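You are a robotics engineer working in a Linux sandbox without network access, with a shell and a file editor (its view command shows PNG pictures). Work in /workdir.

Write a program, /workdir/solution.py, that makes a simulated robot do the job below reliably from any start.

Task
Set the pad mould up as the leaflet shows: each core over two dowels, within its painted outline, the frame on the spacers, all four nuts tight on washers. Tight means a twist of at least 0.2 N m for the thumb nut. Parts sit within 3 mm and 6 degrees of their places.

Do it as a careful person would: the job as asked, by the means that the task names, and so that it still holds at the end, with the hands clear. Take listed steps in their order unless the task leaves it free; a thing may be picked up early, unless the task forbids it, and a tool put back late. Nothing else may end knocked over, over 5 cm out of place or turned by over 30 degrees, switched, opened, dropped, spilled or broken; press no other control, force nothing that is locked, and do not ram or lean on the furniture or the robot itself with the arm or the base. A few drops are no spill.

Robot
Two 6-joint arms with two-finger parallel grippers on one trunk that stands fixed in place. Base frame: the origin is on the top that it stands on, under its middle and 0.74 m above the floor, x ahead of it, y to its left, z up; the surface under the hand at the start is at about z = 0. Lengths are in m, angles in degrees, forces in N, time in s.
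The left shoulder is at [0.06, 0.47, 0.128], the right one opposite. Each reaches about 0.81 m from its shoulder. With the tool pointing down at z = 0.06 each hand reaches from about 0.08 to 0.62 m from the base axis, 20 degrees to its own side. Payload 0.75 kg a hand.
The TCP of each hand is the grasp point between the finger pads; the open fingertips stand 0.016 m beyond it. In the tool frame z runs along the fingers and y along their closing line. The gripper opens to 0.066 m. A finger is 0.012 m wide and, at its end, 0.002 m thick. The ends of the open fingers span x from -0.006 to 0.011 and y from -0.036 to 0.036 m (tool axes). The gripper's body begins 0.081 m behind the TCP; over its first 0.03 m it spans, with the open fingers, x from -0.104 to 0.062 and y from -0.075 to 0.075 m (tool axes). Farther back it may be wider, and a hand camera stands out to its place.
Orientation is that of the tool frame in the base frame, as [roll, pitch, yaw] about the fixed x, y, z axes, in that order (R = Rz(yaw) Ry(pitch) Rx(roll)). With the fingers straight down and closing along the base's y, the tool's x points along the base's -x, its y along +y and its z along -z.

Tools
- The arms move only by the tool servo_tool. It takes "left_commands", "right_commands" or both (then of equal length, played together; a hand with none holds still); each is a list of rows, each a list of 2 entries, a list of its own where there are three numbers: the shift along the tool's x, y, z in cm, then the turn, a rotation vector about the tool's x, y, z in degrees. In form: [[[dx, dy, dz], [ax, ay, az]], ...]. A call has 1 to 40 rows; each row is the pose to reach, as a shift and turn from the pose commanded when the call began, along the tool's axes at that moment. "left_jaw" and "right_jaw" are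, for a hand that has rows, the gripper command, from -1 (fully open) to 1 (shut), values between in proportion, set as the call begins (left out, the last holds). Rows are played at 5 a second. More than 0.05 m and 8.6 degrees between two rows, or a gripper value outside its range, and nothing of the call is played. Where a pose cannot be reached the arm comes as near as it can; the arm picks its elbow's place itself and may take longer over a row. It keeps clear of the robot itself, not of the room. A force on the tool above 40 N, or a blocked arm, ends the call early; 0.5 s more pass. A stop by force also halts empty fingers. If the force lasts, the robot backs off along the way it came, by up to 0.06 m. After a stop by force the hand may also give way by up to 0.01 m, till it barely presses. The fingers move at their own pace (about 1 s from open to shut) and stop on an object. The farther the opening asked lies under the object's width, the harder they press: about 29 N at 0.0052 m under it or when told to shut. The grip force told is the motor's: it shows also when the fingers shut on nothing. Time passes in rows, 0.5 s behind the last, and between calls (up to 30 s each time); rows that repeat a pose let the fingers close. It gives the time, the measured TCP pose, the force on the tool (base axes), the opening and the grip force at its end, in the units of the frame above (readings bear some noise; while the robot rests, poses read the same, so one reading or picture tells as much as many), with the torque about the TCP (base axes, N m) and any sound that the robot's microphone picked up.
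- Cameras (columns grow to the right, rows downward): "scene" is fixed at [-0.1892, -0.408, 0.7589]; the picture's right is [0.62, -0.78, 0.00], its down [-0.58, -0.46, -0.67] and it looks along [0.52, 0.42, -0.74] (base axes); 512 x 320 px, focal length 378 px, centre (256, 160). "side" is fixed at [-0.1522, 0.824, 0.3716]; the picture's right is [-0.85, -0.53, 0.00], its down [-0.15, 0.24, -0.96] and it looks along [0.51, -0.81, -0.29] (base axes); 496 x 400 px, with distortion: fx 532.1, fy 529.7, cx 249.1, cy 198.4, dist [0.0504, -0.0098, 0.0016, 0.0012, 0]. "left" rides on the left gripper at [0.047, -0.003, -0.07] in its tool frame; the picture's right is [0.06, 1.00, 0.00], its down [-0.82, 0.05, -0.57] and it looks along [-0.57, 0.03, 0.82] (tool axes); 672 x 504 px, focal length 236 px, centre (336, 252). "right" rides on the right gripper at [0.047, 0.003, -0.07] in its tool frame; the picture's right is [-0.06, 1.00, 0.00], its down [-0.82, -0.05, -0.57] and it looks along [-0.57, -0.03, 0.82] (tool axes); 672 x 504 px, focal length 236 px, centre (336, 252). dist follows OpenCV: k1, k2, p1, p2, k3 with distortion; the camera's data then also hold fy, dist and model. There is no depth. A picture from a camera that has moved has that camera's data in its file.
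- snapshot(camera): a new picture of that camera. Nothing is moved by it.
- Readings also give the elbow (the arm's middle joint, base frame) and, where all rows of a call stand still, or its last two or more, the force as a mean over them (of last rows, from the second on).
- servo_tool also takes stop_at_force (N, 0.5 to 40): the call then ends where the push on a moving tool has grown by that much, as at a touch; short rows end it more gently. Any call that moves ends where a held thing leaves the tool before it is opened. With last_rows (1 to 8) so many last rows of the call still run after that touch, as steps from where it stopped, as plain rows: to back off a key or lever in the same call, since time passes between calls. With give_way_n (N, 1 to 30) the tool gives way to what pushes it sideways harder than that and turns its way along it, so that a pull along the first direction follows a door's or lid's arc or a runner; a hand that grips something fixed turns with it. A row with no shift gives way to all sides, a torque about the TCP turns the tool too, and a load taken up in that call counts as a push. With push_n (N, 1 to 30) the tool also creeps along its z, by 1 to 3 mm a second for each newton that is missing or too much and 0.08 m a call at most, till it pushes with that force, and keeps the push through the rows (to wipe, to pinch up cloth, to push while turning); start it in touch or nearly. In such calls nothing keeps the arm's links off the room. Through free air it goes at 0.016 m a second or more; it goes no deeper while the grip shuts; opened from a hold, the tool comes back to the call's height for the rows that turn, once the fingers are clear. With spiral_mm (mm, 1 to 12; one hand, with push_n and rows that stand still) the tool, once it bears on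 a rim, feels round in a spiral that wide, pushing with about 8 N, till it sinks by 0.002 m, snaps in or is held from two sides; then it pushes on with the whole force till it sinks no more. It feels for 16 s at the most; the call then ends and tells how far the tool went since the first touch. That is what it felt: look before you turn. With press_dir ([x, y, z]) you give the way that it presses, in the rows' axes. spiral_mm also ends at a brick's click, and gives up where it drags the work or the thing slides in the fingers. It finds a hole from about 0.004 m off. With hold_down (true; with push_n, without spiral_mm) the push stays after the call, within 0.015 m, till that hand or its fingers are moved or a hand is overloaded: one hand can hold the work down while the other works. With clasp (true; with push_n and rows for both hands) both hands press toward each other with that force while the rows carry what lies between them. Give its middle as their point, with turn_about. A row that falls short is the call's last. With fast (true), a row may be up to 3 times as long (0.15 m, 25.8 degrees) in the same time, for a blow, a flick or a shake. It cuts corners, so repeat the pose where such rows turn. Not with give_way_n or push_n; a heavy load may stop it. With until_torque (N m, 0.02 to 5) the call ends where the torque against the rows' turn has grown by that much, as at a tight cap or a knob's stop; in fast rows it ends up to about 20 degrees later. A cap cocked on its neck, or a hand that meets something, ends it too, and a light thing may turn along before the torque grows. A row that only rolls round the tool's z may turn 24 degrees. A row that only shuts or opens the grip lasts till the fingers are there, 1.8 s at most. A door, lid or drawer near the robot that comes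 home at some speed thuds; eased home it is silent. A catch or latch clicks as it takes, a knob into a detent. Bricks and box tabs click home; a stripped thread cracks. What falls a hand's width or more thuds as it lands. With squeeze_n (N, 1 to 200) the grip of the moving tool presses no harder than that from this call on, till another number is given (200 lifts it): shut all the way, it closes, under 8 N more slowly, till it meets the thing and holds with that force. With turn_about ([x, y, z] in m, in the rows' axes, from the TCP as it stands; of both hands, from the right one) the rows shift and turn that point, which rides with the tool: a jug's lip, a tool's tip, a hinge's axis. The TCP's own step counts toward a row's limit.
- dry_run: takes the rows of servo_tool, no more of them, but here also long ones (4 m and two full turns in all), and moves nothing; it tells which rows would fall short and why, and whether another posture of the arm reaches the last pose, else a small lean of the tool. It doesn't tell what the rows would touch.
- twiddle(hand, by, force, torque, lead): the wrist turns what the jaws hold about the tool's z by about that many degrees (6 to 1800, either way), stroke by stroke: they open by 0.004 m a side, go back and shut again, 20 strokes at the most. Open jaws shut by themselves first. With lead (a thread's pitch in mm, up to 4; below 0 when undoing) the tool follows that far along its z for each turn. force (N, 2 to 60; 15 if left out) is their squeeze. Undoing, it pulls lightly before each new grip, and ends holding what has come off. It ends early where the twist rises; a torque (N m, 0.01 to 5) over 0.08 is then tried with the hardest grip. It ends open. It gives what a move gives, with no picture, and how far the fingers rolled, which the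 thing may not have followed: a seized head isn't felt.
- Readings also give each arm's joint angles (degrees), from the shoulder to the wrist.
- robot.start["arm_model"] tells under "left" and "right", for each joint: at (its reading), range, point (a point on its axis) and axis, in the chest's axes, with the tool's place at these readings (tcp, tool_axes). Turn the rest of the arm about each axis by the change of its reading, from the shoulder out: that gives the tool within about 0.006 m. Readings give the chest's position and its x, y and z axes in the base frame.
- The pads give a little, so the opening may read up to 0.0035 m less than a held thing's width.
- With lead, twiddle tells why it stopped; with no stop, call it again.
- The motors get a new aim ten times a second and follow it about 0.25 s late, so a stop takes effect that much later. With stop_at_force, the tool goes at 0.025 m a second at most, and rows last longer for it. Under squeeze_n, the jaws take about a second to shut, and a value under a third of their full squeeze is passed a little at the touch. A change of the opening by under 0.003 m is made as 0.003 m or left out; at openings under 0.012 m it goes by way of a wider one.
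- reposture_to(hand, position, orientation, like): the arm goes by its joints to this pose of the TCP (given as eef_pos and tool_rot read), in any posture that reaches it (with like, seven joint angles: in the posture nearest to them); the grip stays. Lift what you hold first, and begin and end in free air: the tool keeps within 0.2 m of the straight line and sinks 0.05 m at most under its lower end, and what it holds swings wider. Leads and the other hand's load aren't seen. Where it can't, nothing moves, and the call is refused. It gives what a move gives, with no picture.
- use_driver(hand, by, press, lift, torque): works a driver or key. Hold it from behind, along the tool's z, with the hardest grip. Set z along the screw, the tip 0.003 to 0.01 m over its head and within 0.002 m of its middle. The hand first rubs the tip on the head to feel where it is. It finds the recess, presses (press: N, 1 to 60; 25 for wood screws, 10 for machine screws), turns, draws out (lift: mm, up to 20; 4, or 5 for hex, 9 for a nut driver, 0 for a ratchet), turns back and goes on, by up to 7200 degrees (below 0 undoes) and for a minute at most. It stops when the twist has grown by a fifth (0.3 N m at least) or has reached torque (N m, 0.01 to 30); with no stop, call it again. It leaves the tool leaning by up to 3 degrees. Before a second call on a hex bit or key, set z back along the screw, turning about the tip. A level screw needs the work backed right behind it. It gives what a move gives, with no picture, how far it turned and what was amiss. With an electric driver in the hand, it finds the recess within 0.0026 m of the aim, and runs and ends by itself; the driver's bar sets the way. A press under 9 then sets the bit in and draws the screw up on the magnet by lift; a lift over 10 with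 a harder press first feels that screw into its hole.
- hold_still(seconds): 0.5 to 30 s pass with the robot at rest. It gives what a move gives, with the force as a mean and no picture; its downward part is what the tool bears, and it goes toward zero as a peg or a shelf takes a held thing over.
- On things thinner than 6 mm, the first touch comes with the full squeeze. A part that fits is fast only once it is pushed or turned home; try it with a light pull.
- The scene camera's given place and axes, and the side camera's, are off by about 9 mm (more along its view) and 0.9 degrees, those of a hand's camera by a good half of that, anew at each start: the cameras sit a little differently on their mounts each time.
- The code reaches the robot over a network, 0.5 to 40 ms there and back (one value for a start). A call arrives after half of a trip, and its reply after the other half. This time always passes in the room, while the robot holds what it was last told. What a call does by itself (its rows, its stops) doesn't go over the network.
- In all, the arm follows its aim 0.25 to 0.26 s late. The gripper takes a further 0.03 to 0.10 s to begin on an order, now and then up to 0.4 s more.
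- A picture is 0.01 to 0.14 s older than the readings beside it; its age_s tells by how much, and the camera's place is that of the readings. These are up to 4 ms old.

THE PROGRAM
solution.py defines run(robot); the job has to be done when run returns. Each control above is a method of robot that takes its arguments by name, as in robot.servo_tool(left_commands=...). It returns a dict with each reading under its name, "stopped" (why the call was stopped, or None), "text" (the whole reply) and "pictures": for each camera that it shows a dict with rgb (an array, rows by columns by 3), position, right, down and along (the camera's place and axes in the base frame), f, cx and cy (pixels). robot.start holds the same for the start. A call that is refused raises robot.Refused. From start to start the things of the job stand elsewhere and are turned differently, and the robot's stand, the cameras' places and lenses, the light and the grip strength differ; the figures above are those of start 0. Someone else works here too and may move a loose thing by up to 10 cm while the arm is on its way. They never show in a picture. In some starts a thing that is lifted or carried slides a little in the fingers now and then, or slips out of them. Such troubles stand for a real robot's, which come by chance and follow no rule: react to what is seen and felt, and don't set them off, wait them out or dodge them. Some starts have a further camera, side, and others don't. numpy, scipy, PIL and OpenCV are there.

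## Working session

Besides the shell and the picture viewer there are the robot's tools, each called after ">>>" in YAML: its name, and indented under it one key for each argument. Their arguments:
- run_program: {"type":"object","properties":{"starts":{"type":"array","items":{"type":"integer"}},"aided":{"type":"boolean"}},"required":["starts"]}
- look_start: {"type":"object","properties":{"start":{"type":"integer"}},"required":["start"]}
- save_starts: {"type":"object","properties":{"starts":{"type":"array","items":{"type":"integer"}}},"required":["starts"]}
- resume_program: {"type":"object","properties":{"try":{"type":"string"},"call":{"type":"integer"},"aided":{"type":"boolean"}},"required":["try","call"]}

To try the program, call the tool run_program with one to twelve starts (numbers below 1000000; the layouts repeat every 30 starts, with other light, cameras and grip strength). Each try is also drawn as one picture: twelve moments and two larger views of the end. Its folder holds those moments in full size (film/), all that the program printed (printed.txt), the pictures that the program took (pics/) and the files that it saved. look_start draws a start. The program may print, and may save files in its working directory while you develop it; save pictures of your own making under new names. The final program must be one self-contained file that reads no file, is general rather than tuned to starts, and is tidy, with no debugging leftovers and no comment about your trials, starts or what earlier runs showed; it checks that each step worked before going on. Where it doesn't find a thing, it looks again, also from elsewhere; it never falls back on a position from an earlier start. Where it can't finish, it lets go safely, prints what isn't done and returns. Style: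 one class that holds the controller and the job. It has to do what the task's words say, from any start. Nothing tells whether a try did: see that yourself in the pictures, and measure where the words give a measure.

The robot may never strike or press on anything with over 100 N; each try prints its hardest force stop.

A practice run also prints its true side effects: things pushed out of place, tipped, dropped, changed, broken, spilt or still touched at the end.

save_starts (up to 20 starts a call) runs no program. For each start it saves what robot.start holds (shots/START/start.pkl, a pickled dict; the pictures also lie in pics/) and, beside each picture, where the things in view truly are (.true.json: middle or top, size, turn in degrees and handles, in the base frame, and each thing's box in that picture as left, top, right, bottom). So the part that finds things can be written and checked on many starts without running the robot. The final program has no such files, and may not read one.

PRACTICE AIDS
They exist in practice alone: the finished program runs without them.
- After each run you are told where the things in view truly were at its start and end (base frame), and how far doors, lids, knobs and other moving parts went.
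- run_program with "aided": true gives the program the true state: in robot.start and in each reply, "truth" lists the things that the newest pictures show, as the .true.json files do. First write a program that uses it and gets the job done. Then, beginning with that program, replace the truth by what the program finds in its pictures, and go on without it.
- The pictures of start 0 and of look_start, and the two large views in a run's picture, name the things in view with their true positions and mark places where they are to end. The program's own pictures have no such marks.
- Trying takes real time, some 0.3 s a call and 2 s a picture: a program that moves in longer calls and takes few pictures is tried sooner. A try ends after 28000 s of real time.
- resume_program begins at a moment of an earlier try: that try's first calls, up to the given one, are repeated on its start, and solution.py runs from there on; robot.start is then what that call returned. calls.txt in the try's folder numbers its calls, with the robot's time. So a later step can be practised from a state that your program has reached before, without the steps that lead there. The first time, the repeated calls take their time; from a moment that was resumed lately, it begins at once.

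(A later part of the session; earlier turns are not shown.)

```bash
cd /workdir; wc -l src/*.py dev/*.py; cat src/a_geo.py src/b_vis.py
```

```text
   186 src/a_geo.py
   234 src/b_vis.py
   158 src/c_things.py
   278 src/d_job.py
   250 src/e_find.py
   128 src/f_plan.py
   249 src/g_handle.py
    10 dev/b1.py
    50 dev/b2.py
    28 dev/b3.py
    32 dev/b4.py
    34 dev/c1.py
    48 dev/dbg.py
     8 dev/ed.py
    27 dev/f1.py
    67 dev/f2.py
    71 dev/f3.py
    36 dev/geo.py
  1483 dev/job.py
    17 dev/k1.py
    26 dev/k2.py
    26 dev/k3.py
    30 dev/k4.py
    20 dev/k5.py
    66 dev/kin.py
    18 dev/l1.py
    44 dev/ld.py
     6 dev/m1.py
    22 dev/m2.py
    29 dev/m3.py
    19 dev/m4.py
     6 dev/m5.py
    16 dev/m6.py
    19 dev/m7.py
    21 dev/m8.py
    10 dev/n1.py
    19 dev/p1.py
    19 dev/p2.py
    23 dev/p3.py
     7 dev/p4.py
    15 dev/p5.py
    20 dev/p6.py
     6 dev/q1.py
    16 dev/q2.py
     8 dev/q3.py
    11 dev/q4.py
    21 dev/q5.py
    15 dev/q6.py
    15 dev/q7.py
    10 dev/s1.py
    27 dev/t1.py
     9 dev/t2.py
     9 dev/t3.py
     6 dev/tr.py
    82 dev/vis.py
    23 dev/vw.py
  4133 total
"""Sets up the pad mould: dowels, cores, spacers, clamp frame, washers and thumb nuts.

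Lengths are in metres and angles in radians. Poses are 4 x 4 matrices in the base frame.
"""
from functools import partial
from types import SimpleNamespace as Record

import cv2
import numpy as np
from scipy.optimize import least_squares
from scipy.spatial.transform import Rotation

MM, DEG = 1e-3, np.pi / 180
UP = np.array([0.0, 0.0, 1.0])
inv, norm = np.linalg.inv, np.linalg.norm


# ---------------------------------------------------------------------------------- geometry

def unit(v):
    return v / (norm(v, axis=-1, keepdims=True) + 1e-12)


def turn(v):
    """Rotation matrices of rotation vectors."""
    v = np.asarray(v, float)
    angle = norm(v, axis=-1)[..., None, None]
    K = (v @ np.cross(np.eye(3), np.eye(3)[:, None]).reshape(3, 9)).reshape(v.shape[:-1] + (3, 3))
    return np.eye(3) + np.sinc(angle / np.pi) * K + np.sinc(angle / np.pi / 2) ** 2 / 2 * K @ K


def about(axis, angle):
    c, s = np.cos(angle), np.sin(angle)
    i, j = (axis + 1) % 3, (axis + 2) % 3
    R = np.zeros(np.shape(angle) + (3, 3))
    R[..., axis, axis], R[..., i, i], R[..., j, j], R[..., j, i], R[..., i, j] = 1, c, c, s, -s
    return R


def pose(p, R=np.eye(3)):
    T = np.zeros(np.broadcast_shapes(np.shape(p)[:-1], R.shape[:-2]) + (4, 4))
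    T[..., :3, :3], T[..., :3, 3], T[..., 3, 3] = R, p, 1
    return T


def step(x):
    """Pose of a shift and a rotation vector."""
    return pose(x[..., :3], turn(x[..., 3:]))


def twist(T):
    """Shift and rotation vector of a pose."""
    return np.concatenate([T[..., :3, 3], Rotation.from_matrix(T[..., :3, :3]).as_rotvec()], -1)


def moved(T, P):
    return np.asarray(P) @ np.swapaxes(T[..., :3, :3], -1, -2) + (T[:3, 3] if T.ndim == 2 else T[..., None, :3, 3])


def shifted(T, shift):
    return pose(T[..., :3, 3] + shift, T[..., :3, :3])


def flat(x, y, z, yaw):
    return pose([x, y, z], about(2, yaw))


def heading(T):
    return np.arctan2(T[1, 0], T[0, 0])


def levelled(T):
    """The pose of a round thing, turned about its axis so that its y axis is level."""
    return pose(T[:3, 3], about(2, np.arctan2(T[1, 2], T[0, 2])) @ about(1, np.arccos(np.clip(T[2, 2], -1, 1))))


def pointing(yaw, tilt):
    """Tool axes with level jaws; at yaw 0 the camera is on the -x side, and tilt raises it."""
    return about(2, yaw) @ about(1, tilt + np.pi)


# ---------------------------------------------------------------------------------- the robot

UPPER_ARM, FOREARM, HAND = np.array([0.0596, 0, 0.3]), 0.3, 0.1997
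JOINT_LOW = np.array([-75.8, -32, 26, -125, 16, -168]) * DEG
JOINT_HIGH = np.array([75.8, 68, 150, 125, 120, 168]) * DEG
JOINT_PLAY = np.array([0.25, 0.68, 0.4, 0.09, 0.09, 0.3]) * DEG
JOINT_STIFFNESS = np.array([43, 265, 227, 10.4, 37, 10.4])
# Spread of the faults in the readings: joint zeros, sag, tool place, shoulder place.
FAULT_SPREAD = np.r_[[3 * DEG] * 6, [0.05] * 3, [0.7 * MM] * 3, [0.4 * DEG] * 3, [2 * MM] * 3]
FULL_OPEN = 66 * MM
CAMERA_MOUNT = {"left": step(np.r_[0.0473, -0.0028, -0.0700, np.array([-28.05, -26.45, 83.65]) * DEG]),
                "right": step(np.r_[0.0473, 0.0028, -0.0705, np.array([-26.85, -28.54, 90.21]) * DEG])}


def arm_points(q, shoulder):
    """Elbow, wrist and tool pose at joint angles q."""
    R = about(2, q[..., 0])
    elbow = shoulder + R @ about(1, q[..., 1]) @ UPPER_ARM
    R = R @ about(1, q[..., 1] + q[..., 2])
    wrist = elbow + FOREARM * R[..., 2]
    R = R @ about(2, q[..., 3]) @ about(1, q[..., 4]) @ about(2, q[..., 5])
    return elbow, wrist, pose(wrist + HAND * R[..., 2], R)


def forward(q, shoulder):
    return arm_points(q, shoulder)[2]


def backward(T, shoulder):
    w = T[..., :3, 3] - HAND * T[..., :3, 2] - shoulder
    upper, kink = norm(UPPER_ARM), np.arctan2(UPPER_ARM[0], UPPER_ARM[2])
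    bend = np.arccos(np.clip(((w ** 2).sum(-1) - upper ** 2 - FOREARM ** 2) / (2 * upper * FOREARM), -1, 1))
    waist = np.arctan2(w[..., 1], w[..., 0])
    lean = (np.arctan2(np.hypot(w[..., 0], w[..., 1]), w[..., 2])
            - np.arctan2(FOREARM * np.sin(bend), upper + FOREARM * np.cos(bend)))
    W = np.swapaxes(about(2, waist) @ about(1, lean + bend), -1, -2) @ T[..., :3, :3]
    return np.stack([waist, lean - kink, bend + kink, np.arctan2(W[..., 1, 2], W[..., 0, 2]),
                     np.arccos(np.clip(W[..., 2, 2], -1, 1)), np.arctan2(W[..., 2, 1], -W[..., 2, 0])], -1)


def joint_faults(q, faults):
    """True joint angles less their readings: zero errors, and sag under the arm's weight."""
    fore = FOREARM * np.sin(q[..., 1] + q[..., 2])
    hand = HAND * np.sin(q[..., 1] + q[..., 2] + q[..., 4])
    none = 0 * fore
    levers = [none, faults[6] * (FOREARM * np.sin(q[..., 1]) + fore), faults[7] * fore, none, faults[8] * hand, none]
    return faults[:6] + np.stack(levers, -1)


def true_tool(q, shoulder, faults):
    return forward(q + joint_faults(q, faults), shoulder + faults[15:]) @ step(faults[9:15])


def joints_for(T, shoulder, faults):
    q = backward(T @ inv(step(faults[9:15])), shoulder + faults[15:])
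    return q - joint_faults(q - joint_faults(q, faults), faults)


def lag_terms(q, sense):
    """What each joint's lag is made of: a fixed part, its friction's play, and what its weight adds."""
    lever = 0.306 * np.sin(q[..., 1] + 0.2) + 0.21 * np.sin(q[..., 1] + q[..., 2]) + 0.04 * np.sin(q[..., 1] + q[..., 2] + q[..., 4])
    load = (lever[..., None] - 0.4) * [0, 1, 0, 0, 0, 0]
    return np.stack([np.ones_like(q), sense * (1 + 1.67 * load), load], -1)


def least_lean(waist):
    """How far the upper arm may lean back without reaching far past the side of its own foot."""
    room = (0.105 - 0.025 * np.cos(waist)) / (np.abs(np.sin(waist)) + 1e-6) - 0.02
    return np.maximum(-np.arcsin(np.minimum(room / UPPER_ARM[2], 1)), JOINT_LOW[1])


def within_reach(q, margin=0.0):
    return ((q > JOINT_LOW + margin) & (q < JOINT_HIGH - margin)).all(-1) & (q[..., 1] > least_lean(q[..., 0]) + margin)


def limited(q):
    """The nearest allowed joint angles, with the tool's direction and height kept as far as may be."""
    q = q + np.maximum(JOINT_LOW[2] - q[..., 2:3], 0) * [0, -0.5, 1, 0, -0.5, 0]
    q = q + np.maximum(least_lean(q[..., :1]) - q[..., 1:2], 0) * [0, 1, -1, 0, 0, 0]
    return np.clip(q, JOINT_LOW, JOINT_HIGH)


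def hand_spheres(width):
    """The hand as spheres (x, y, z, radius) in the tool's axes."""
    spheres = []
    for z in (15, 12, 9, 5, 0, -6, -12, -19, -27, -36, -46, -58):
        back, front = -1 + 0.365 * (z - 16), np.interp(-z, [-16, 18, 45], [8, 15, 33])
        inner, outer = 0.1 * (16 - z), np.interp(-z, [-16, 18, 35, 50], [2, 16, 24, 28])
        r = (outer - inner) / 2
        for x in np.linspace(back + r, front - r, 3):
            spheres += [(x, side * (width / MM / 2 + inner + r), z, r) for side in (-1, 1)]
    spheres += [(x, y, -92, 18) for x in (-17, 18) for y in np.linspace(-60, 60, 7)]
    spheres += [(51, 0, -75, 14), (-55, 0, -122, 24)] + [(-88, y, -122, 27) for y in (-8, 8)]
    spheres += [(0, 0, z, 38) for z in (-130, -165, -200)]
    return np.array(spheres) * MM


def distance_to(block, P):
    """Signed distance from points to a box or an upright cylinder."""
    over = np.abs(moved(inv(block.pose), P))
    if block.round:
        over = np.stack([np.hypot(over[..., 0], over[..., 1]), over[..., 2]], -1) - block.half[1:]
    else:
        over = over - block.half
    return norm(np.maximum(over, 0), axis=-1) + np.minimum(over.max(-1), 0)


# ---------------------------------------------------------------------------------- pictures

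GAMMA = 2.2
LINEAR = (np.arange(256, dtype=np.float32) / 255) ** GAMMA
BRIGHT, ANY = np.ones(3) / 3, np.zeros(3)


def project(view, P):
    """Pixels and depths of points of the base frame."""
    P = moved(inv(view.camera), P)
    return P[..., :2] / np.maximum(P[..., 2:], 1e-3) * view.f + view.centre, P[..., 2]


def on_plane(view, pixels, z):
    rays = (np.asarray(pixels, float) - view.centre) / view.f @ view.camera[:3, :2].T + view.camera[:3, 2]
    return view.camera[:3, 3] + rays * ((z - view.camera[2, 3]) / np.minimum(rays[..., 2:], -1e-3))


def sample(image, pixels):
    return cv2.remap(image, pixels.astype(np.float32), None, cv2.INTER_LINEAR, borderMode=cv2.BORDER_REPLICATE)


def in_sight(view, pixels, depth):
    u, v = np.moveaxis(np.clip(pixels, 0, np.array(view.free.shape[::-1]) - 1).astype(int), -1, 0)
    return view.free[v, u] & (depth > 0.02)


def outline(points, change=ANY, paint=0.0, closed=True):
    """Edge points as rows: place, tangent, the colour's change towards the outside, half width.

    The inside lies to the left of the tangent. A half width makes it a bright painted line.
    """
    tangents = np.roll(points, -1, 0) - np.roll(points, 1, 0) if closed else np.gradient(points, axis=0)
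    return np.c_[points, unit(tangents), np.tile(np.r_[change, paint], (len(points), 1))]


def reposed(edges, T):
    return np.c_[moved(T, edges[:, :3]), edges[:, 3:6] @ T[:3, :3].T, edges[:, 6:]]


def line(a, b, change=ANY, spacing=4 * MM):
    n = max(2, int(norm(np.subtract(b, a)) / spacing))
    return outline(np.linspace(a, b, 2 * n + 1)[1::2], change, closed=False)


def circle(centre, radius, change=ANY, n=16):
    a = np.arange(n) * 2 * np.pi / n
    return outline(centre + radius * np.c_[np.cos(a), np.sin(a), 0 * a], change)


def rectangle(size, z, change=ANY, spacing=5 * MM):
    corners = np.array([(-1, -1), (1, -1), (1, 1), (-1, 1)]) * np.array(size[:2]) / 2
    return np.vstack([line([*corners[i - 1], z], [*corners[i], z], change, spacing) for i in range(4)])


def find_edges(view, T, edges, reach):
    """Looks across each edge point of a shape at pose T, up to reach pixels, for that edge."""
    pixels, depth = project(view, moved(T, edges[:, :3]))
    keep = in_sight(view, pixels, depth)
    edges, pixels = edges[keep], pixels[keep]
    if not len(edges):
        return Record(points=edges[:, :3], normals=pixels, pixels=pixels, strength=depth[keep], total=0)
    along = unit(project(view, moved(T, edges[:, :3] + 1e-4 * edges[:, 3:6]))[0] - pixels)
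    normals = along[:, ::-1] * [-1, 1]
    offsets = np.arange(-reach - 2.5, reach + 2.6, 0.5)

    def slope(shift):
        at = pixels[:, None] + (offsets + shift)[..., None] * normals[:, None]
        profile = sum(sample(view.linear, at + k * along[:, None]) for k in (-1, 0, 1)) / 3
        profile = cv2.GaussianBlur(profile, (7, 1), 1.2)
        rise = profile[:, 6:-2] - profile[:, 2:-6]
        signed = (rise * edges[:, None, 6:9]).sum(2)
        return np.where(edges[:, 6:9].any(1)[:, None], signed, norm(rise, axis=2) / 3 ** 0.5), profile

    score, profile = slope(0)
    if edges[:, 9].any():
        beside = project(view, moved(T, edges[:, :3] + np.cross(edges[:, 3:6], UP) * edges[:, 9:]))[0]
        half = np.maximum(np.abs(((beside - pixels) * normals).sum(1)), 1)[:, None]
        before, after = slope(-half)[0], -slope(half)[0]
        score = np.where(edges[:, 9:] > 0, (before + after) / 2 - 0.1 * np.abs(before - after), score)
    offsets, rows = offsets[4:-4], np.arange(len(edges))
    seen = score * 255 / GAMMA * (profile[:, 4:-4].mean(2) + 0.004) ** (1 / GAMMA - 1)
    near = np.sqrt(np.maximum(seen, 0)) * np.exp(-0.5 * (offsets / (reach + 0.5)) ** 2)
    peaks = (score[:, 1:-1] >= score[:, :-2]) & (score[:, 1:-1] >= score[:, 2:])
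    i = np.argmax(near[:, 1:-1] * peaks, 1) + 1
    a, b, c = score[rows, i - 1], score[rows, i], score[rows, i + 1]
    offset = offsets[i] + 0.25 * (a - c) / np.minimum(a - 2 * b + c, -1e-9)
    ok = peaks[rows, i - 1] & (seen[rows, i] > 3.5)
    return Record(points=edges[ok, :3], normals=normals[ok], pixels=(pixels + offset[:, None] * normals)[ok],
                  strength=seen[rows, i][ok], total=len(edges))


def fit(views, shape, start, spread, reaches=(6, 3, 2), pivot=None):
    """The pose near start at which the shape's edges lie best on those in the views.

    shape gives its edges as seen from a place in its own axes; spread tells how far the pose may
    be off along and about these axes, or those of the pivot. share is the part of the edges in
    sight that were matched.
    """
    if pivot is not None:
        local = inv(pivot) @ start
        found = fit(views, lambda eye: reposed(shape(moved(inv(local), eye)), local), pivot, spread, reaches)
        found.pose = found.pose @ local
        return found
    T, prior = start, np.diag(1 / np.maximum(spread, 1e-6) ** 2)
    for reach in reaches:
        found = [find_edges(view, T, shape((inv(T) @ view.camera)[:3, 3]), reach) for view in views]
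        strength = np.concatenate([edges.strength for edges in found])
        for k in range(4):
            misses, slopes = [], []
            for view, edges in zip(views, found):
                M = inv(view.camera) @ T
                P = moved(M, edges.points)
                ray = P[:, :2] / P[:, 2:]
                misses.append(((edges.pixels - view.centre - view.f * ray) * edges.normals).sum(1))
                push = np.c_[edges.normals, -(edges.normals * ray).sum(1)] * view.f / P[:, 2:] @ M[:3, :3]
                slopes.append(np.c_[push, np.cross(edges.points, push)])
            miss, J = np.concatenate(misses), np.vstack(slopes)
            weight = np.minimum(strength / 12, 1) / (1 + (miss / max(0.7, reach * 0.6 ** (k + 1))) ** 2) ** 2
            information = J.T @ (J * weight[:, None])
            pull = J.T @ (weight * miss) - prior @ twist(inv(start) @ T)
            T = T @ step(np.linalg.solve(information + prior, pull))
    total = sum(edges.total for edges in found)
    good = np.abs(miss) < 0.7
    return Record(pose=T, information=information, count=good.sum(), share=good.sum() / max(total, 1), total=total,
                  score=(np.minimum(strength / 12, 1) * np.exp(-(miss / 0.7) ** 2)).sum() / max(total, 1))


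class EdgeMap:
    """The level edges on which several views agree, height by height, over a region of the table."""

    def __init__(self, views, region, margin, size, blur):
        self.views, self.size, self.blur, self.rim, self.levels = views, size, blur, int(margin / size) + 2, {}
        x, y = (np.arange(low - self.rim * size, high + self.rim * size, size) for low, high in (region[:2], region[2:]))
        self.grid = np.dstack([*np.meshgrid(x, y), np.zeros((len(y), len(x)))])
        self.places = self.grid[self.rim:-self.rim, self.rim:-self.rim]

    def level(self, z):
        """Complex numbers: their size is an edge's strength, their angle twice its direction."""
        if z not in self.levels:
            total, count = 0, 0.7
            for view in self.views:
                pixels, depth = project(view, self.grid + UP * z)
                steep = norm(self.grid[..., :2] - view.camera[:2, 3], axis=2) < 1.6 * (view.camera[2, 3] - z)
                seen = in_sight(view, pixels, depth) & steep
                image = sample(cv2.GaussianBlur(view.rgb, (0, 0), 0.5 * self.size / MM), pixels).astype(np.float32)
                slope = cv2.Sobel(image, -1, 0, 1) - 1j * cv2.Sobel(image, -1, 1, 0)
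                field = (slope ** 2).mean(2) + 1e-6
                total = total + field / np.abs(field) * np.clip(np.abs(field) ** 0.5 / 32 - 0.25, 0, 1) * seen
                count = count + seen
            field = total / count
            self.levels[z] = [cv2.GaussianBlur(part.astype(np.float32), (0, 0), self.blur) for part in (field.real, field.imag)]
        return self.levels[z]

    def match(self, edges, T):
        """How well a shape at pose T matches, on the whole and on its worst side, when shifted to each place."""
        points, tangents = moved(T, edges[:, :3]), edges[:, 3:6] @ T[:3, :3].T
        ways = (tangents[:, 0] + 1j * tangents[:, 1]) * np.exp(-1j * np.arctan2(-T[0, 1], T[1, 1]))
        sides = np.round(np.angle(ways) / (np.pi / 2)).astype(int) % 4
        rows, columns = self.places.shape[:2]
        totals = np.zeros((4, rows, columns), np.float32)
        for point, way, side in zip(points, (tangents[:, 0] + 1j * tangents[:, 1]) ** 2, sides):
            u, v = np.round(point[:2] / self.size).astype(int) + self.rim
            for field, weight in zip(self.level(round(point[2] / (3 * MM)) * 3 * MM), (way.real, way.imag)):
                totals[side] += field[v:v + rows, u:u + columns] * float(weight)
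        return totals.sum(0) / len(edges) + np.min([total / max((sides == k).sum(), 1) for k, total in enumerate(totals)], 0)

    def search(self, shape, poses, count, apart, allowed=lambda T: 1):
        """The likeliest places for a shape that lies as one of the poses does, best first."""
        found = []
        for T in poses:
            edges = shape(moved(inv(T), UP * 10))
            score = self.match(edges[::max(1, len(edges) // 60)], T) * allowed(T)
            for _ in range(count // 2):
                _, best, _, (u, v) = cv2.minMaxLoc(score)
                found.append((best, shifted(T, self.places[v, u])))
                score = cv2.circle(score, (u, v), int(apart / self.size), 0, -1)
        corners, chosen = edges[::max(1, len(edges) // 8), :3], []
        for best, T in sorted(found, key=lambda item: -item[0]):
            if len(chosen) < count and best > 0 and all(
                    norm(moved(T, corners) - moved(other, corners), axis=1).max() > apart for other in chosen):
                chosen.append(T)
        return chosen


def finger_edges(width):
    """The straight edges of both fingers that the hand's camera sees against the background."""
    lines = np.array([[(8.89, 2.18, 13.28), (14.46, 14.53, -14.6)], [(2, 0, 14.81), (6, 0, 14.79)],
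                      [(-24.16, 6.31, -48.02), (-1.97, 0.08, 12.7)]]) * MM + [0, width / 2, 0]
    return np.vstack([line(*(ends * [1, side, 1])[::-side], BRIGHT, 1.4 * MM) for side in (-1, 1) for ends in lines])


def unhidden(view, mount, width):
    """The pixels that the fingers leave free."""
    shape = np.array([(-35, 9, -75), (-0.8, -0.3, 16), (8.3, -0.3, 16), (15.1, 16, -18), (16, 60, -38),
                      (14, 90, -50), (-35, 90, -100)]) * MM + [0, width / 2, 0]
    hidden = np.zeros(view.rgb.shape[:2], np.uint8)
    for side in (-1, 1):
        pixels = project(view, moved(view.camera @ inv(mount), shape * [1, side, 1]))[0]
        cv2.fillPoly(hidden, [np.clip(pixels, -9000, 9000).astype(np.int32)], 1)
    hidden[[0, -1]] = hidden[:, [0, -1]] = 1
    return cv2.dilate(hidden, np.ones((7, 7), np.uint8)) == 0


def without(view, things):
    """The view with what these things hide left out."""
    def covered(points, convex=False):
        pixels = np.clip(project(view, moved(thing.pose, points))[0], -9000, 9000).astype(np.int32)
        return cv2.fillPoly(np.zeros(view.free.shape, np.uint8), [cv2.convexHull(pixels) if convex else pixels], 1)

    free = view.free
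    for thing in things:
        hidden = covered(thing.kind.cloud, True)
        for window in thing.kind.windows:
            hidden &= ~(covered(window) & covered(window - UP * thing.kind.rise))
        free = free & (cv2.dilate(hidden, np.ones((3, 3), np.uint8)) == 0)
    return Record(**{**vars(view), "free": free})


def silhouette(cloud, eye, change=ANY, n=48):
    """The edge points of a convex body, given by points on its surface, as seen from the eye."""
    ahead = unit(cloud.mean(0) - eye)
    right = unit(np.cross(ahead, np.eye(3)[np.argmin(np.abs(ahead))]))
    seen = (cloud - eye) @ np.c_[right, np.cross(ahead, right), ahead]
    seen = seen[:, :2] / seen[:, 2:]
    hull = cv2.convexHull(seen.astype(np.float32), clockwise=True, returnPoints=False)[:, 0]
    hull = np.r_[hull, hull[0]]
    length = np.r_[0, np.cumsum(norm(np.diff(seen[hull], axis=0), axis=1))]
    at = (np.arange(n) + 0.5) / n * length[-1]
    points, before, after = (np.stack([np.interp(at + d, length, c, period=length[-1]) for c in cloud[hull].T], 1)
                             for d in np.array([0, -0.3, 0.3]) * length[-1] / n)
    return np.c_[points, unit(after - before), np.tile(np.r_[change, 0], (n, 1))]
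```

```bash
cd /workdir; cat src/c_things.py src/d_job.py
```

```text
# ---------------------------------------------------------------------------------- the things

PINCH = np.array([3, 0, 11]) * MM


def smooth_loop(points, n=96):
    loop = np.fft.irfft(np.fft.rfft(points, axis=0), n, axis=0) * n / len(points) * MM
    return np.c_[loop, np.zeros(n)]


def mirrored(loop):
    return loop[::-1] * [-1, 1, 1]


def widened(loop, margin):
    return loop + margin * np.cross(outline(loop)[:, 3:6], UP)


def solid(size, at=(0, 0, 0), round=False, flat=False):
    """A box or an upright cylinder, by its size and the middle of its bottom in mm. Things can lie on a flat one."""
    return Record(pose=pose((np.array(at) + UP * size[2] / 2) * MM), half=np.array(size) * MM / 2, round=round, flat=flat)


def new_kind(name, edges, solids, **more):
    """A kind of thing: its edges as seen from a place in its own axes, its solids, and spheres that fill them."""
    spheres = []
    for part in solids:
        r = part.half.min()
        steps = [np.linspace(r - half, half - r, 1 + int(np.ceil((half - r) / (8 * MM)))) for half in part.half]
        spheres += [(*point, r) for point in moved(part.pose, np.array(np.meshgrid(*steps)).reshape(3, -1).T)]
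    return Record(**{"round": False, "windows": (), "close_edges": edges, "symmetries": np.eye(4)[None], **more},
                  name=name, edges=edges, solids=solids, spheres=np.array(spheres))


def grasps(holds, spins, pitches, pinch=PINCH):
    """Tool poses, in a thing's axes, that pinch it at one of the points given in mm."""
    return np.array([pose(np.array(hold) * MM, pointing(spin * DEG, pitch * DEG)) @ pose(-pinch)
                     for hold in holds for spin in spins for pitch in pitches])


def plate(name, size, edges, solids=(), **more):
    """A flat kind of thing. Its origin is the middle of its top face."""
    edges = np.vstack(edges)
    return new_kind(name, lambda eye: edges, [solid(size, (0, 0, -size[2]), flat=name != "leaflet"), *solids],
                    size=np.array(size) * MM, rise=size[2] * MM,
                    cloud=(np.mgrid[:2, :2, :2].reshape(3, -1).T - [0.5, 0.5, 1]) * size * MM, **more)


def turned(name, profile, bore, holds, leans, coloured, pinch=PINCH):
    """A round kind of part, from radii and heights in mm. Its origin is its middle, z its axis.

    It is pinched at the heights in holds and may be found at these leans. coloured tells which
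    colours can be its own.
    """
    radius, rise = np.max(profile, 0)
    rims = [circle(UP * z * MM, r * MM, n=32) for r, z in profile]
    cloud = np.vstack(rims)[:, :3]

    def close_edges(eye):
        found = [silhouette(cloud, eye, n=40)]
        for rim, shoulder in ((rims[0], rims[1]), (rims[-1], rims[-2])):
            if (eye[2] - rim[0, 2]) * np.sign(rim[0, 2]) > 0.3 * norm(eye):
                front = ((eye - 2 * rim[:, :3])[:, :2] * rim[:, :2]).sum(1) > 0
                found += [rim[front][::2], circle(UP * rim[0, 2], bore * MM, n=12)] if bore else [rim, shoulder[front]]
        return np.vstack(found)

    def edges(eye):
        if bore:
            return close_edges(eye)
        # A solid steel pin mirrors its surroundings: from afar it shows by its end, or as a bar on its shadow.
        if abs(eye[2]) > 0.55 * norm(eye):
            return circle(UP * np.sign(eye[2]) * (rise - 0.5) * MM, (radius - 0.5) * MM)
        return silhouette(cloud, eye, -BRIGHT, 40)

    ends = [0, np.pi] if profile[0][0] == profile[-1][0] else [0]
    return new_kind(name, edges, [solid((2 * radius, 2 * radius, 2 * rise), (0, 0, -rise), True)], round=True,
                    radius=radius * MM, rise=rise * MM, width=2 * radius * MM, cloud=cloud, leans=np.array(leans) * DEG,
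                    close_edges=close_edges, coloured=coloured, face=circle(UP * (rise - 1) * MM, (bore + radius) / 2 * MM, n=12)[:, :3],
                    symmetries=np.array([pose(0 * UP, about(1, end) @ about(2, spin * DEG))
                                         for end in ends for spin in range(0, 360, 15)]),
                    grasps=grasps(np.outer(holds, UP), [0], range(-135, 136, 5), pinch))


def core(name, side):
    """A pad core. Its origin lies in its bottom face, between its holes."""
    foot, crown = widened(PAINTED, -1.6 * MM) - CORE_PLACE, np.array([-0.9, 11, 0]) * MM
    cloud = np.vstack([crown + (foot - crown) * scale + UP * z * MM for z, scale in (
        (0, 1), (18, 1), (23, 0.967), (27, 0.89), (30, 0.8), (33, 0.665), (35, 0.35), (36, 0.1))]) * [side, 1, 1]
    solids = [solid((size, size, height), (x * side, y, 0), True)
              for size, height, x, y in ((52, 33, 0, 22), (52, 33, 0, 2), (42, 30, 1.5, -17), (26, 26, 5, -37))]
    return new_kind(name, lambda eye: silhouette(cloud, eye, n=80), solids, rise=0, width=51 * MM, cloud=cloud,
                    grasps=grasps([(-0.6 * side, 11, 11)], [-90, 90], range(-35, 36, 5)))


def steely(r, g, b):
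    return (np.abs(r - b) < 0.09 * (r + g + b)) & (2 * g - r - b < 0.08 * (r + g + b)) & (g > 65)


def black(r, g, b):
    return r + g + b < 190


def brassy(r, g, b):
    return (r - b > 0.15 * (r + g + b)) & (g - b > 0.55 * (r - b))


PAINTED = smooth_loop([
    (-40.87, 51.59), (-51.47, 49.23), (-60.55, 43.46), (-67.71, 35.41), (-72.59, 25.85), (-75.11, 15.46),
    (-75.42, 4.79), (-73.87, -5.65), (-70.77, -15.81), (-66.44, -25.45), (-61.08, -34.43), (-54.75, -42.61),
    (-46.31, -49.89), (-37.21, -50.58), (-31.47, -42.2), (-28.58, -32.06), (-26.39, -21.92), (-24.43, -11.4),
    (-22.73, -0.97), (-21.38, 9.61), (-20.7, 20.09), (-21.22, 30.64), (-24.04, 40.77), (-30.74, 48.72)])
WINDOW = widened(PAINTED, 2 * MM)
CORE_PLACE = np.array([-47.5, 0.2, 0]) * MM
HOLES = np.array([(-47, 24, 0), (-45, -18, 0), (47, 24, 0), (45, -18, 0)]) * MM
STUDS = np.array([(-102, -50, 0), (102, 50, 0), (102, -50, 0), (-102, 50, 0)]) * MM
STUD_HEIGHT, PEG_HEIGHT = 37 * MM, 7 * MM
PEGS, CUPS = (np.array([(x, y, 0) for y in (-81.2, -27.1, 27.1, 81.2)]) * MM for x in (-32, 96.4))
GREEN = np.array([0.8, -0.8, 0])

BASE = plate("mould base", (240, 140, 20),
             [outline(loop + UP * 0.6 * MM, BRIGHT, 0.8 * MM) for loop in (PAINTED, mirrored(PAINTED))]
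             + [rectangle((0.24, 0.14), 0)] + [circle(hole, 5.5 * MM, BRIGHT) for hole in HOLES],
             [solid((8, 8, STUD_HEIGHT / MM), stud / MM, True) for stud in STUDS])
FRAME = plate("clamp frame", (240, 140, 6),
              [outline(WINDOW), outline(mirrored(WINDOW)), rectangle((0.24, 0.14), 0)] + [circle(stud, 4.8 * MM) for stud in STUDS],
              [solid((12, 50, 41))], windows=(WINDOW, mirrored(WINDOW)), width=12 * MM, grasps=grasps([(0, 0, 20)], [-90, 90], range(-30, 31, 5)))
RACK = plate("board of small parts", (270, 220, 8),
             [rectangle((0.27, 0.22), 0, GREEN)] + [circle(cup + UP * 10 * MM, r * MM, n=12) for cup in CUPS for r in (5.7, 9.8)],
             [solid((20, 20, 10), cup / MM, True) for cup in CUPS] + [solid((14, 14, 7), peg / MM, True) for peg in PEGS])
BOARD = plate("board of large parts", (270, 280, 8), [rectangle((0.27, 0.28), 0, GREEN)])
LEAFLET = plate("leaflet", (300, 420, 60), [rectangle((0.3, 0.42), 0, ANY, 0.01)])
CORES = core("left pad core", 1), core("right pad core", -1)
DOWEL = turned("dowel", [(4, -13.5), (5, -10.5), (5, 10.5), (4, 13.5)], 0, [8.5, 3], [0, 90], steely)
SPACER = turned("spacer", [(8.6, -6), (8.6, 6)], 4.4, [1.5], [0, 38, 90], black)
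WASHER = turned("washer", [(11.6, -3), (11.6, 3)], 4.4, [1], [0, 25], steely)
NUT = turned("thumb nut", [(7.5, -7), (12.5, -3), (12.5, 7)], 4.2, [2], [0, 42, 90, 180], brassy, PINCH * [0.3, 1, 1])
STUD_TOP = np.vstack([circle(UP * STUD_HEIGHT + UP * z * MM, r * MM, n=24)[:, :3] for r, z in ((3, 0), (4, -1), (4, -11))])
THREAD_PITCH, NUT_SEAT = 1.25 * MM, 31 * MM


def stud_edges(stud, eye):
    edges = silhouette(STUD_TOP + stud, eye, n=32)
    return edges[edges[:, 2] > STUD_HEIGHT - 10.5 * MM]


def place(kind, at, height, depth, guide=None):
    """A place in the base's axes. A part goes in by depth; guide gives the edges of its hole or stud."""
    return Record(kind=kind, pose=pose(at + UP * height * MM), depth=depth * MM, guide=guide and partial(guide, at))


PLACES = ([place(DOWEL, hole, 1, 12.5, lambda hole, eye: circle(hole, 5.5 * MM, BRIGHT, 24)) for hole in HOLES]
          + [place(kind, CORE_PLACE * [side, 1, 1], 0, 16.5) for kind, side in zip(CORES, (1, -1))]
          + [place(SPACER, stud, 6, 37, stud_edges) for stud in STUDS]
          + [place(FRAME, 0 * UP, 18, 25)]
          + [place(WASHER, stud, 21, 19, stud_edges) for stud in STUDS]
          + [place(NUT, stud, 37.7, 6.3, stud_edges) for stud in STUDS])


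# ---------------------------------------------------------------------------------- the job

HOVER = 0.04
RELAY_COST = 3.5
TWIST = 0.3
SEARCH = [r * MM * np.array([np.cos(a * DEG), np.sin(a * DEG), 0])
          for r, angles in ((0, (0, 0)), (1.6, (0, 180, 60, 240, 120, 300)), (3, (0, 180, 45, 225, 135, 315, 90, 270))) for a in angles]


class Trouble(Exception):
    """A step went wrong."""


class MouldSetter:
    """Drives both arms and does the job."""

    def __init__(self, robot):
        self.robot = robot
        self.left, self.right = self.arms = [self.new_arm(name) for name in ("left", "right")]
        self.read(robot.start)
        for arm in self.arms:
            arm.aim = forward(arm.q, arm.shoulder)
        self.marks, self.things, self.missed = [], [], []
        self.base = None
        self.leaflet = Record(kind=LEAFLET, pose=self.leaning_leaflet(0.45, 0.1))
        self.fixtures = [solid((4000, 4000, 1000), (0, 0, -1000), flat=True), solid((120, 120, 600), (-10, 0, 0), True)]
        self.fixtures += [solid((width, width, height), (*arm.shoulder[:2] / MM, 0), True)
                          for arm in self.arms for width, height in ((225, 25), (130, 170))]

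    def new_arm(self, name):
        start = self.robot.start
        return Record(name=name, side=1 if name == "left" else -1,
                      shoulder=np.add(start["arm_model"][name]["point"][1], start["chest position"]),
                      mount=CAMERA_MOUNT[name], faults=np.zeros(len(FAULT_SPREAD)), load=None,
                      lag=np.c_[np.zeros(6), JOINT_PLAY, np.full(6, -2.7 * DEG)],
                      lag_spread=np.tile(np.diag([0.5, 0.1, 0.5]) ** 2, (6, 1, 1)))

    # ------------------------------------------------------------------------------ moving

    def read(self, reply):
        self.reply = reply
        for arm in self.arms:
            axes = Rotation.from_euler("xyz", reply[arm.name + "_tool_rot"], degrees=True).as_matrix()
            arm.q = backward(pose(reply[arm.name + "_eef_pos"], axes), arm.shoulder)
            arm.width = reply[arm.name + "_width"]

    def tool(self, arm, q=None):
        return true_tool(arm.q if q is None else q, arm.shoulder, arm.faults)

    def joints(self, arm, T):
        return joints_for(T, arm.shoulder, arm.faults)

    def send(self, arm, aims, **options):
        """Plays commanded tool poses, one a row. Tells whether all of them ran."""
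        for first in range(0, len(aims), 40):
            part = aims[first:first + 40]
            rows = (twist(inv(arm.aim) @ part).reshape(-1, 2, 3) * [[100], [1 / DEG]]).tolist()
            self.read(self.robot.servo_tool(**{arm.name + "_commands": rows}, **options))
            arm.aim = part[-1]
            if self.reply["stopped"] or "out of reach" in self.reply["text"]:
                self.stop = self.reply["stopped"] or "out of reach"
                self.anchor(arm)
                return False
        return True

    def anchor(self, arm):
        """Makes the commanded pose known again, after a call that has changed it by itself."""
        arm.aim = forward(arm.q + (arm.lag * lag_terms(arm.q, 0)).sum(-1), arm.shoulder)
        try:
            self.read(self.robot.reposture_to(
                hand=arm.name, position=arm.aim[:3, 3].tolist(), like=self.reply[arm.name + "_joint angles"],
                orientation=Rotation.from_matrix(arm.aim[:3, :3]).as_euler("xyz", degrees=True).tolist()))
        except self.robot.Refused:
            pass

    def drive(self, arm, path, press=0.0, rest=0, **options):
        """Follows a path of joint angles, leading each joint by its sag and by its friction's play.

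        press is a downward force that is built up along the way.
        """
        begin = arm.q
        steps = np.diff(path, axis=0, prepend=[begin])
        sense = np.clip(steps / (np.abs(steps).max(1, keepdims=True) + 1e-9)
                        * np.abs(path[-1] - begin).max() / (0.08 * DEG), -1, 1)
        aims = path + (arm.lag * lag_terms(path, sense)).sum(-1)
        if press:
            rise = (self.tool(arm, path[-1] + 1e-4 * np.eye(6))[:, 2, 3] - self.tool(arm, path[-1])[2, 3]) / 1e-4
            aims -= np.linspace(0, press, len(path) + 1)[1:, None] * rise / JOINT_STIFFNESS
        aims = forward(np.vstack([aims] + [aims[-1]] * rest), arm.shoulder)
        return self.send(arm, aims, **options)

    def learn_lag(self, arm, begin, sense):
        """Updates each joint's sag and play from where a free move has left it."""
        travelled = (arm.q - begin) / DEG
        lag, terms = backward(arm.aim, arm.shoulder) - arm.q, lag_terms(arm.q, sense)
        for j, (h, spread) in enumerate(zip(terms, arm.lag_spread)):
            spread += np.diag([min(0.03 + 0.015 * norm(travelled), 0.5), 0.01, 0]) ** 2
            if abs(travelled[j]) > 0.15 and sense[j]:
                noise = min(0.1 + 0.01 * abs(travelled[j]), 0.25) * max(50 * DEG / arm.q[2], 1) ** 2
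                gain = spread @ h / (h @ spread @ h + noise ** 2)
                arm.lag[j] += gain * np.clip(lag[j] - h @ arm.lag[j], -1.5 * DEG, 1.5 * DEG)
                spread -= np.outer(gain, h @ spread)
            else:
                slack, play = lag[j] - h[::2] @ arm.lag[j, ::2], abs(arm.lag[j, 1] * lag_terms(arm.q, 1)[j, 1])
                arm.lag[j, 0] += slack - np.clip(slack, -play, play)

    def follow(self, arm, path, rest=0):
        """A move through free air."""
        begin = arm.q
        if not self.drive(arm, path, rest=rest):
            raise Trouble(f"the {arm.name} arm stopped: {self.stop}")
        self.learn_lag(arm, begin, np.sign(path[-1] - (path[-2] if len(path) > 1 else begin)))

    def paced(self, arm, path, speed):
        """Points along a path of joint angles, one a row, that start and end gently."""
        T = forward(path, arm.shoulder)
        hops = twist(inv(T[:-1]) @ T[1:])
        rows = np.maximum(norm(hops[:, :3], axis=1) / (0.2 * speed), norm(hops[:, 3:], axis=1) / (min(speed, 0.16) * 45 * DEG))
        rows = np.r_[0, np.cumsum(rows + 1e-9)]
        n = int(np.ceil(rows[-1] + min(rows[-1], 2)))
        beat = np.minimum(np.minimum(np.arange(n) + 1, n - np.arange(n)), 2) - 0.5
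        beat = np.minimum(beat, 1) * np.where(np.arange(n) == n - 1, 0.6, 1)
        at = np.cumsum(beat) / beat.sum() * rows[-1]
        return np.stack([np.interp(at, rows, joint) for joint in path.T], 1)

    def straight(self, arm, goal):
        """Joint angles along the straight line from the tool to a pose."""
        T = self.tool(arm)
        return self.joints(arm, T @ step(np.linspace(0, 1, 12)[:, None] * twist(inv(T) @ goal)))

    def glide(self, arm, goal, speed=0.08, rest=0):
        self.follow(arm, self.paced(arm, self.straight(arm, goal), speed), rest)

    def settle(self, arm, goal, tolerance=0.6 * MM, point=(0, 0, 0), tries=5, height=1.5 * MM):
        """Nudges the arm till a point of the tool is level with its place at the goal. Gives the miss."""
        for k in range(tries + 1):
            miss = moved(self.tool(arm), point) - moved(goal, point)
            if k == tries or (norm(miss[:2]) < tolerance and abs(miss[2]) < height):
                return miss
            self.glide(arm, goal, 0.02, rest=1)

    def grip(self, arm, width, **options):
        jaw = {arm.name + "_jaw": float(np.clip(1 - 2 * width / FULL_OPEN, -1, 1))}
        self.send(arm, arm.aim[None], **jaw, **options)

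    def known(self, kind, placed=False):
        return [thing for thing in self.things if thing.kind is kind and thing.placed == placed]

    def obstacles(self, ignore=()):
        """The solids of everything known that isn't in a hand."""
        skipped = [*ignore, self.left.load, self.right.load]
        return self.fixtures + [Record(pose=thing.pose @ part.pose, half=part.half, round=part.round, flat=part.flat)
                                for thing in [self.leaflet, *self.things] if not any(thing is other for other in skipped)
                                for part in thing.kind.solids]

    def spheres(self, arm):
        """The hand and its load, as spheres in the tool's axes."""
        spheres = hand_spheres(arm.width)
        if arm.load:
            spheres = np.vstack([spheres, np.c_[moved(arm.held, arm.load.kind.spheres[:, :3]), arm.load.kind.spheres[:, 3]]])
        return spheres

    def clearance(self, T, spheres, blocks):
        """The least gap between spheres that ride with the tool, at each pose T, and the blocks."""
        centres = moved(T, spheres[:, :3])
        low, high = centres.min((0, 1)) - 0.08, centres.max((0, 1)) + 0.08
        gap = np.full(len(T), 0.04)
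        for solid in blocks:
            extent = np.abs(solid.pose[:3, :3]) @ solid.half
            if (solid.pose[:3, 3] + extent > low).all() and (solid.pose[:3, 3] - extent < high).all():
                gap = np.minimum(gap, (distance_to(solid, centres) - spheres[:, 3]).min(1))
        return gap

    def travel(self, arm, goal, speed=0.16, width=None):
        """Goes to a pose by the lowest arch that keeps the hand and its load clear of everything."""
        if width is not None and abs(arm.width - width) > 2 * MM:
            self.grip(arm, width)
        end, spheres, blocks = self.joints(arm, goal), self.spheres(arm), self.obstacles()
        s, options = np.linspace(0, 1, 41), []
        for height in (0, 0.03, 0.06, 0.1, 0.15):
            ramp = 0.25 if height else 0
            across = np.clip((s - 0.6 * ramp) / (1 - 1.2 * ramp), 0, 1)
            path = arm.q + across[:, None] * (end - arm.q)
            arch = height * np.minimum(np.minimum(s, 1 - s) / 0.25, 1)
            T = forward(path, arm.shoulder)
            span = norm(T[:, :3, 3] - HAND * T[:, :3, 2] - arm.shoulder, axis=1)
            tip = arch / span * np.clip((span - 0.3) / 0.2, 0, 1)
            rest = arch / FOREARM * np.clip((0.5 - span) / 0.2, 0, 1)
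            path[1:-1] = limited(path + np.c_[0 * s, -tip, -rest, 0 * s, tip + rest, 0 * s])[1:-1]
            gap = self.clearance(self.tool(arm, path), spheres, blocks)
            wanted = np.minimum(np.minimum(gap[0] - 2 * MM + 0.05 * s, gap[-1] - 2 * MM + 0.05 * (1 - s)), 0.022)
            options.append(((gap - wanted).min(), path))
            if options[-1][0] >= 0:
                break
        self.follow(arm, self.paced(arm, max(options, key=lambda option: option[0])[1], speed), rest=1)

    def park(self, arm):
        self.travel(arm, pose([0.37, arm.side * 0.41, 0.16], pointing(0, 0)))

    # ------------------------------------------------------------------------------ looking

    def view_of(self, arm, picture):
        view = Record(arm=arm, q=arm.q, width=arm.width, rgb=picture["rgb"], linear=LINEAR[picture["rgb"]],
                      f=picture["f"], centre=np.array([picture["cx"], picture["cy"]]) - 0.5)
        return self.placed(view)

    def placed(self, view):
        view.camera = self.tool(view.arm, view.q) @ view.arm.mount
        view.free = unhidden(view, view.arm.mount, view.width)
        return view

    def look(self, arm):
        return self.view_of(arm, self.robot.snapshot(camera=arm.name)["pictures"][arm.name])

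    def facing(self, arm, point, distance, axes):
        """Tool poses with these axes that show the point in the free part of the picture."""
        ray = arm.mount[:3, :3] @ unit(np.array([0, -0.58, 1]))
        return pose(point - axes @ (arm.mount[:3, 3] + distance * ray), axes)

    def find_mount(self, arm, views):
        """Finds where the camera sits on the hand, from the outline of the open fingers."""
        nominal = CAMERA_MOUNT[arm.name]
        edges = finger_edges(FULL_OPEN)
        edges[:, :3], edges[:, 3:6] = moved(inv(nominal), edges[:, :3]), edges[:, 3:6] @ nominal[:3, :3]
        rgb = np.mean([view.rgb for view in views], 0).astype(np.uint8)
        view = Record(rgb=rgb, linear=LINEAR[rgb], f=views[0].f, centre=views[0].centre, camera=np.eye(4),
                      free=np.pad(np.ones(np.array(rgb.shape[:2]) - 8, bool), 4))
        shade = cv2.GaussianBlur(np.minimum(view.linear.mean(2) ** (1 / GAMMA), 0.3), (0, 0), 2)
        shifts, few = np.mgrid[-16:17, -16:17, -16:17].reshape(3, -1).T[::2] * MM, edges[::3]
        normals = unit(project(view, few[:, :3] + 1e-4 * few[:, 3:6])[0] - project(view, few[:, :3])[0])[:, ::-1] * [-1, 1]
        pixels = project(view, few[:, :3] + shifts[:, None])[0]
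        score = (sample(shade, pixels + 3 * normals) - sample(shade, pixels - 3 * normals)).sum(1)
        fits = []
        for _ in range(4):
            shift = shifts[np.argmax(score)]
            score[norm(shifts - shift, axis=1) < 4 * MM] = -np.inf
            fits.append(fit([view], lambda eye: edges, pose(shift), [5 * MM] * 3 + [0.5 * DEG] * 3, (6, 4, 3, 2, 2)))
        arm.mount = nominal @ inv(max(fits, key=lambda found: found.score).pose)

    def mark(self, view, thing, found):
        """Notes a sighting of a level thing, for the arms' calibration."""
        spread = inv(found.information + np.diag([1e2] * 3 + [1] * 3)) * 0.3 + np.diag([0.4 * MM] * 3 + [0.1 * DEG] * 3) ** 2
        self.marks.append(Record(arm=view.arm, q=view.q, thing=thing, seen=inv(view.camera) @ found.pose,
                                 weight=inv(np.linalg.cholesky(spread))))

    def calibrate(self):
        """Fits the faults of both arms' readings, and the places of the things sighted, to the sightings."""
        things = list({id(mark.thing): mark.thing for mark in self.marks}.values())
        n, sets = len(FAULT_SPREAD), []
        for k, arm in enumerate(self.arms):
            marks = [mark for mark in self.marks if mark.arm is arm]
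            if marks:
                sets.append((k, arm, np.array([m.q for m in marks]), np.array([arm.mount @ m.seen for m in marks]),
                             np.array([m.weight for m in marks]),
                             [[thing is m.thing for thing in things].index(True) for m in marks]))

        def places(x):
            x = x[2 * n:].reshape(-1, 3) * 0.01
            return pose(np.c_[x[:, :2], [thing.pose[2, 3] for thing in things]], about(2, x[:, 2] * 10))

        def misfit(x):
            T, misses = places(x), [x[:2 * n], (x - start)[2 * n:] * 0.05]
            for k, arm, q, seen, weight, index in sets:
                tool = true_tool(q, arm.shoulder, x[k * n:k * n + n] * FAULT_SPREAD)
                miss = (weight @ twist(inv(tool @ seen) @ T[index])[..., None])[..., 0]
                misses.append((miss / (1 + (miss ** 2).sum(1, keepdims=True) / 50) ** 0.4).ravel())
            return np.concatenate(misses)

        start = np.concatenate([arm.faults / FAULT_SPREAD for arm in self.arms]
                               + [[*thing.pose[:2, 3] / 0.01, heading(thing.pose) * 10] for thing in things])
        x = least_squares(misfit, start, method="lm", ftol=1e-4).x
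        for k, arm in enumerate(self.arms):
            arm.faults = x[k * n:k * n + n] * FAULT_SPREAD
        for thing, T in zip(things, places(x)):
            thing.pose = T
```

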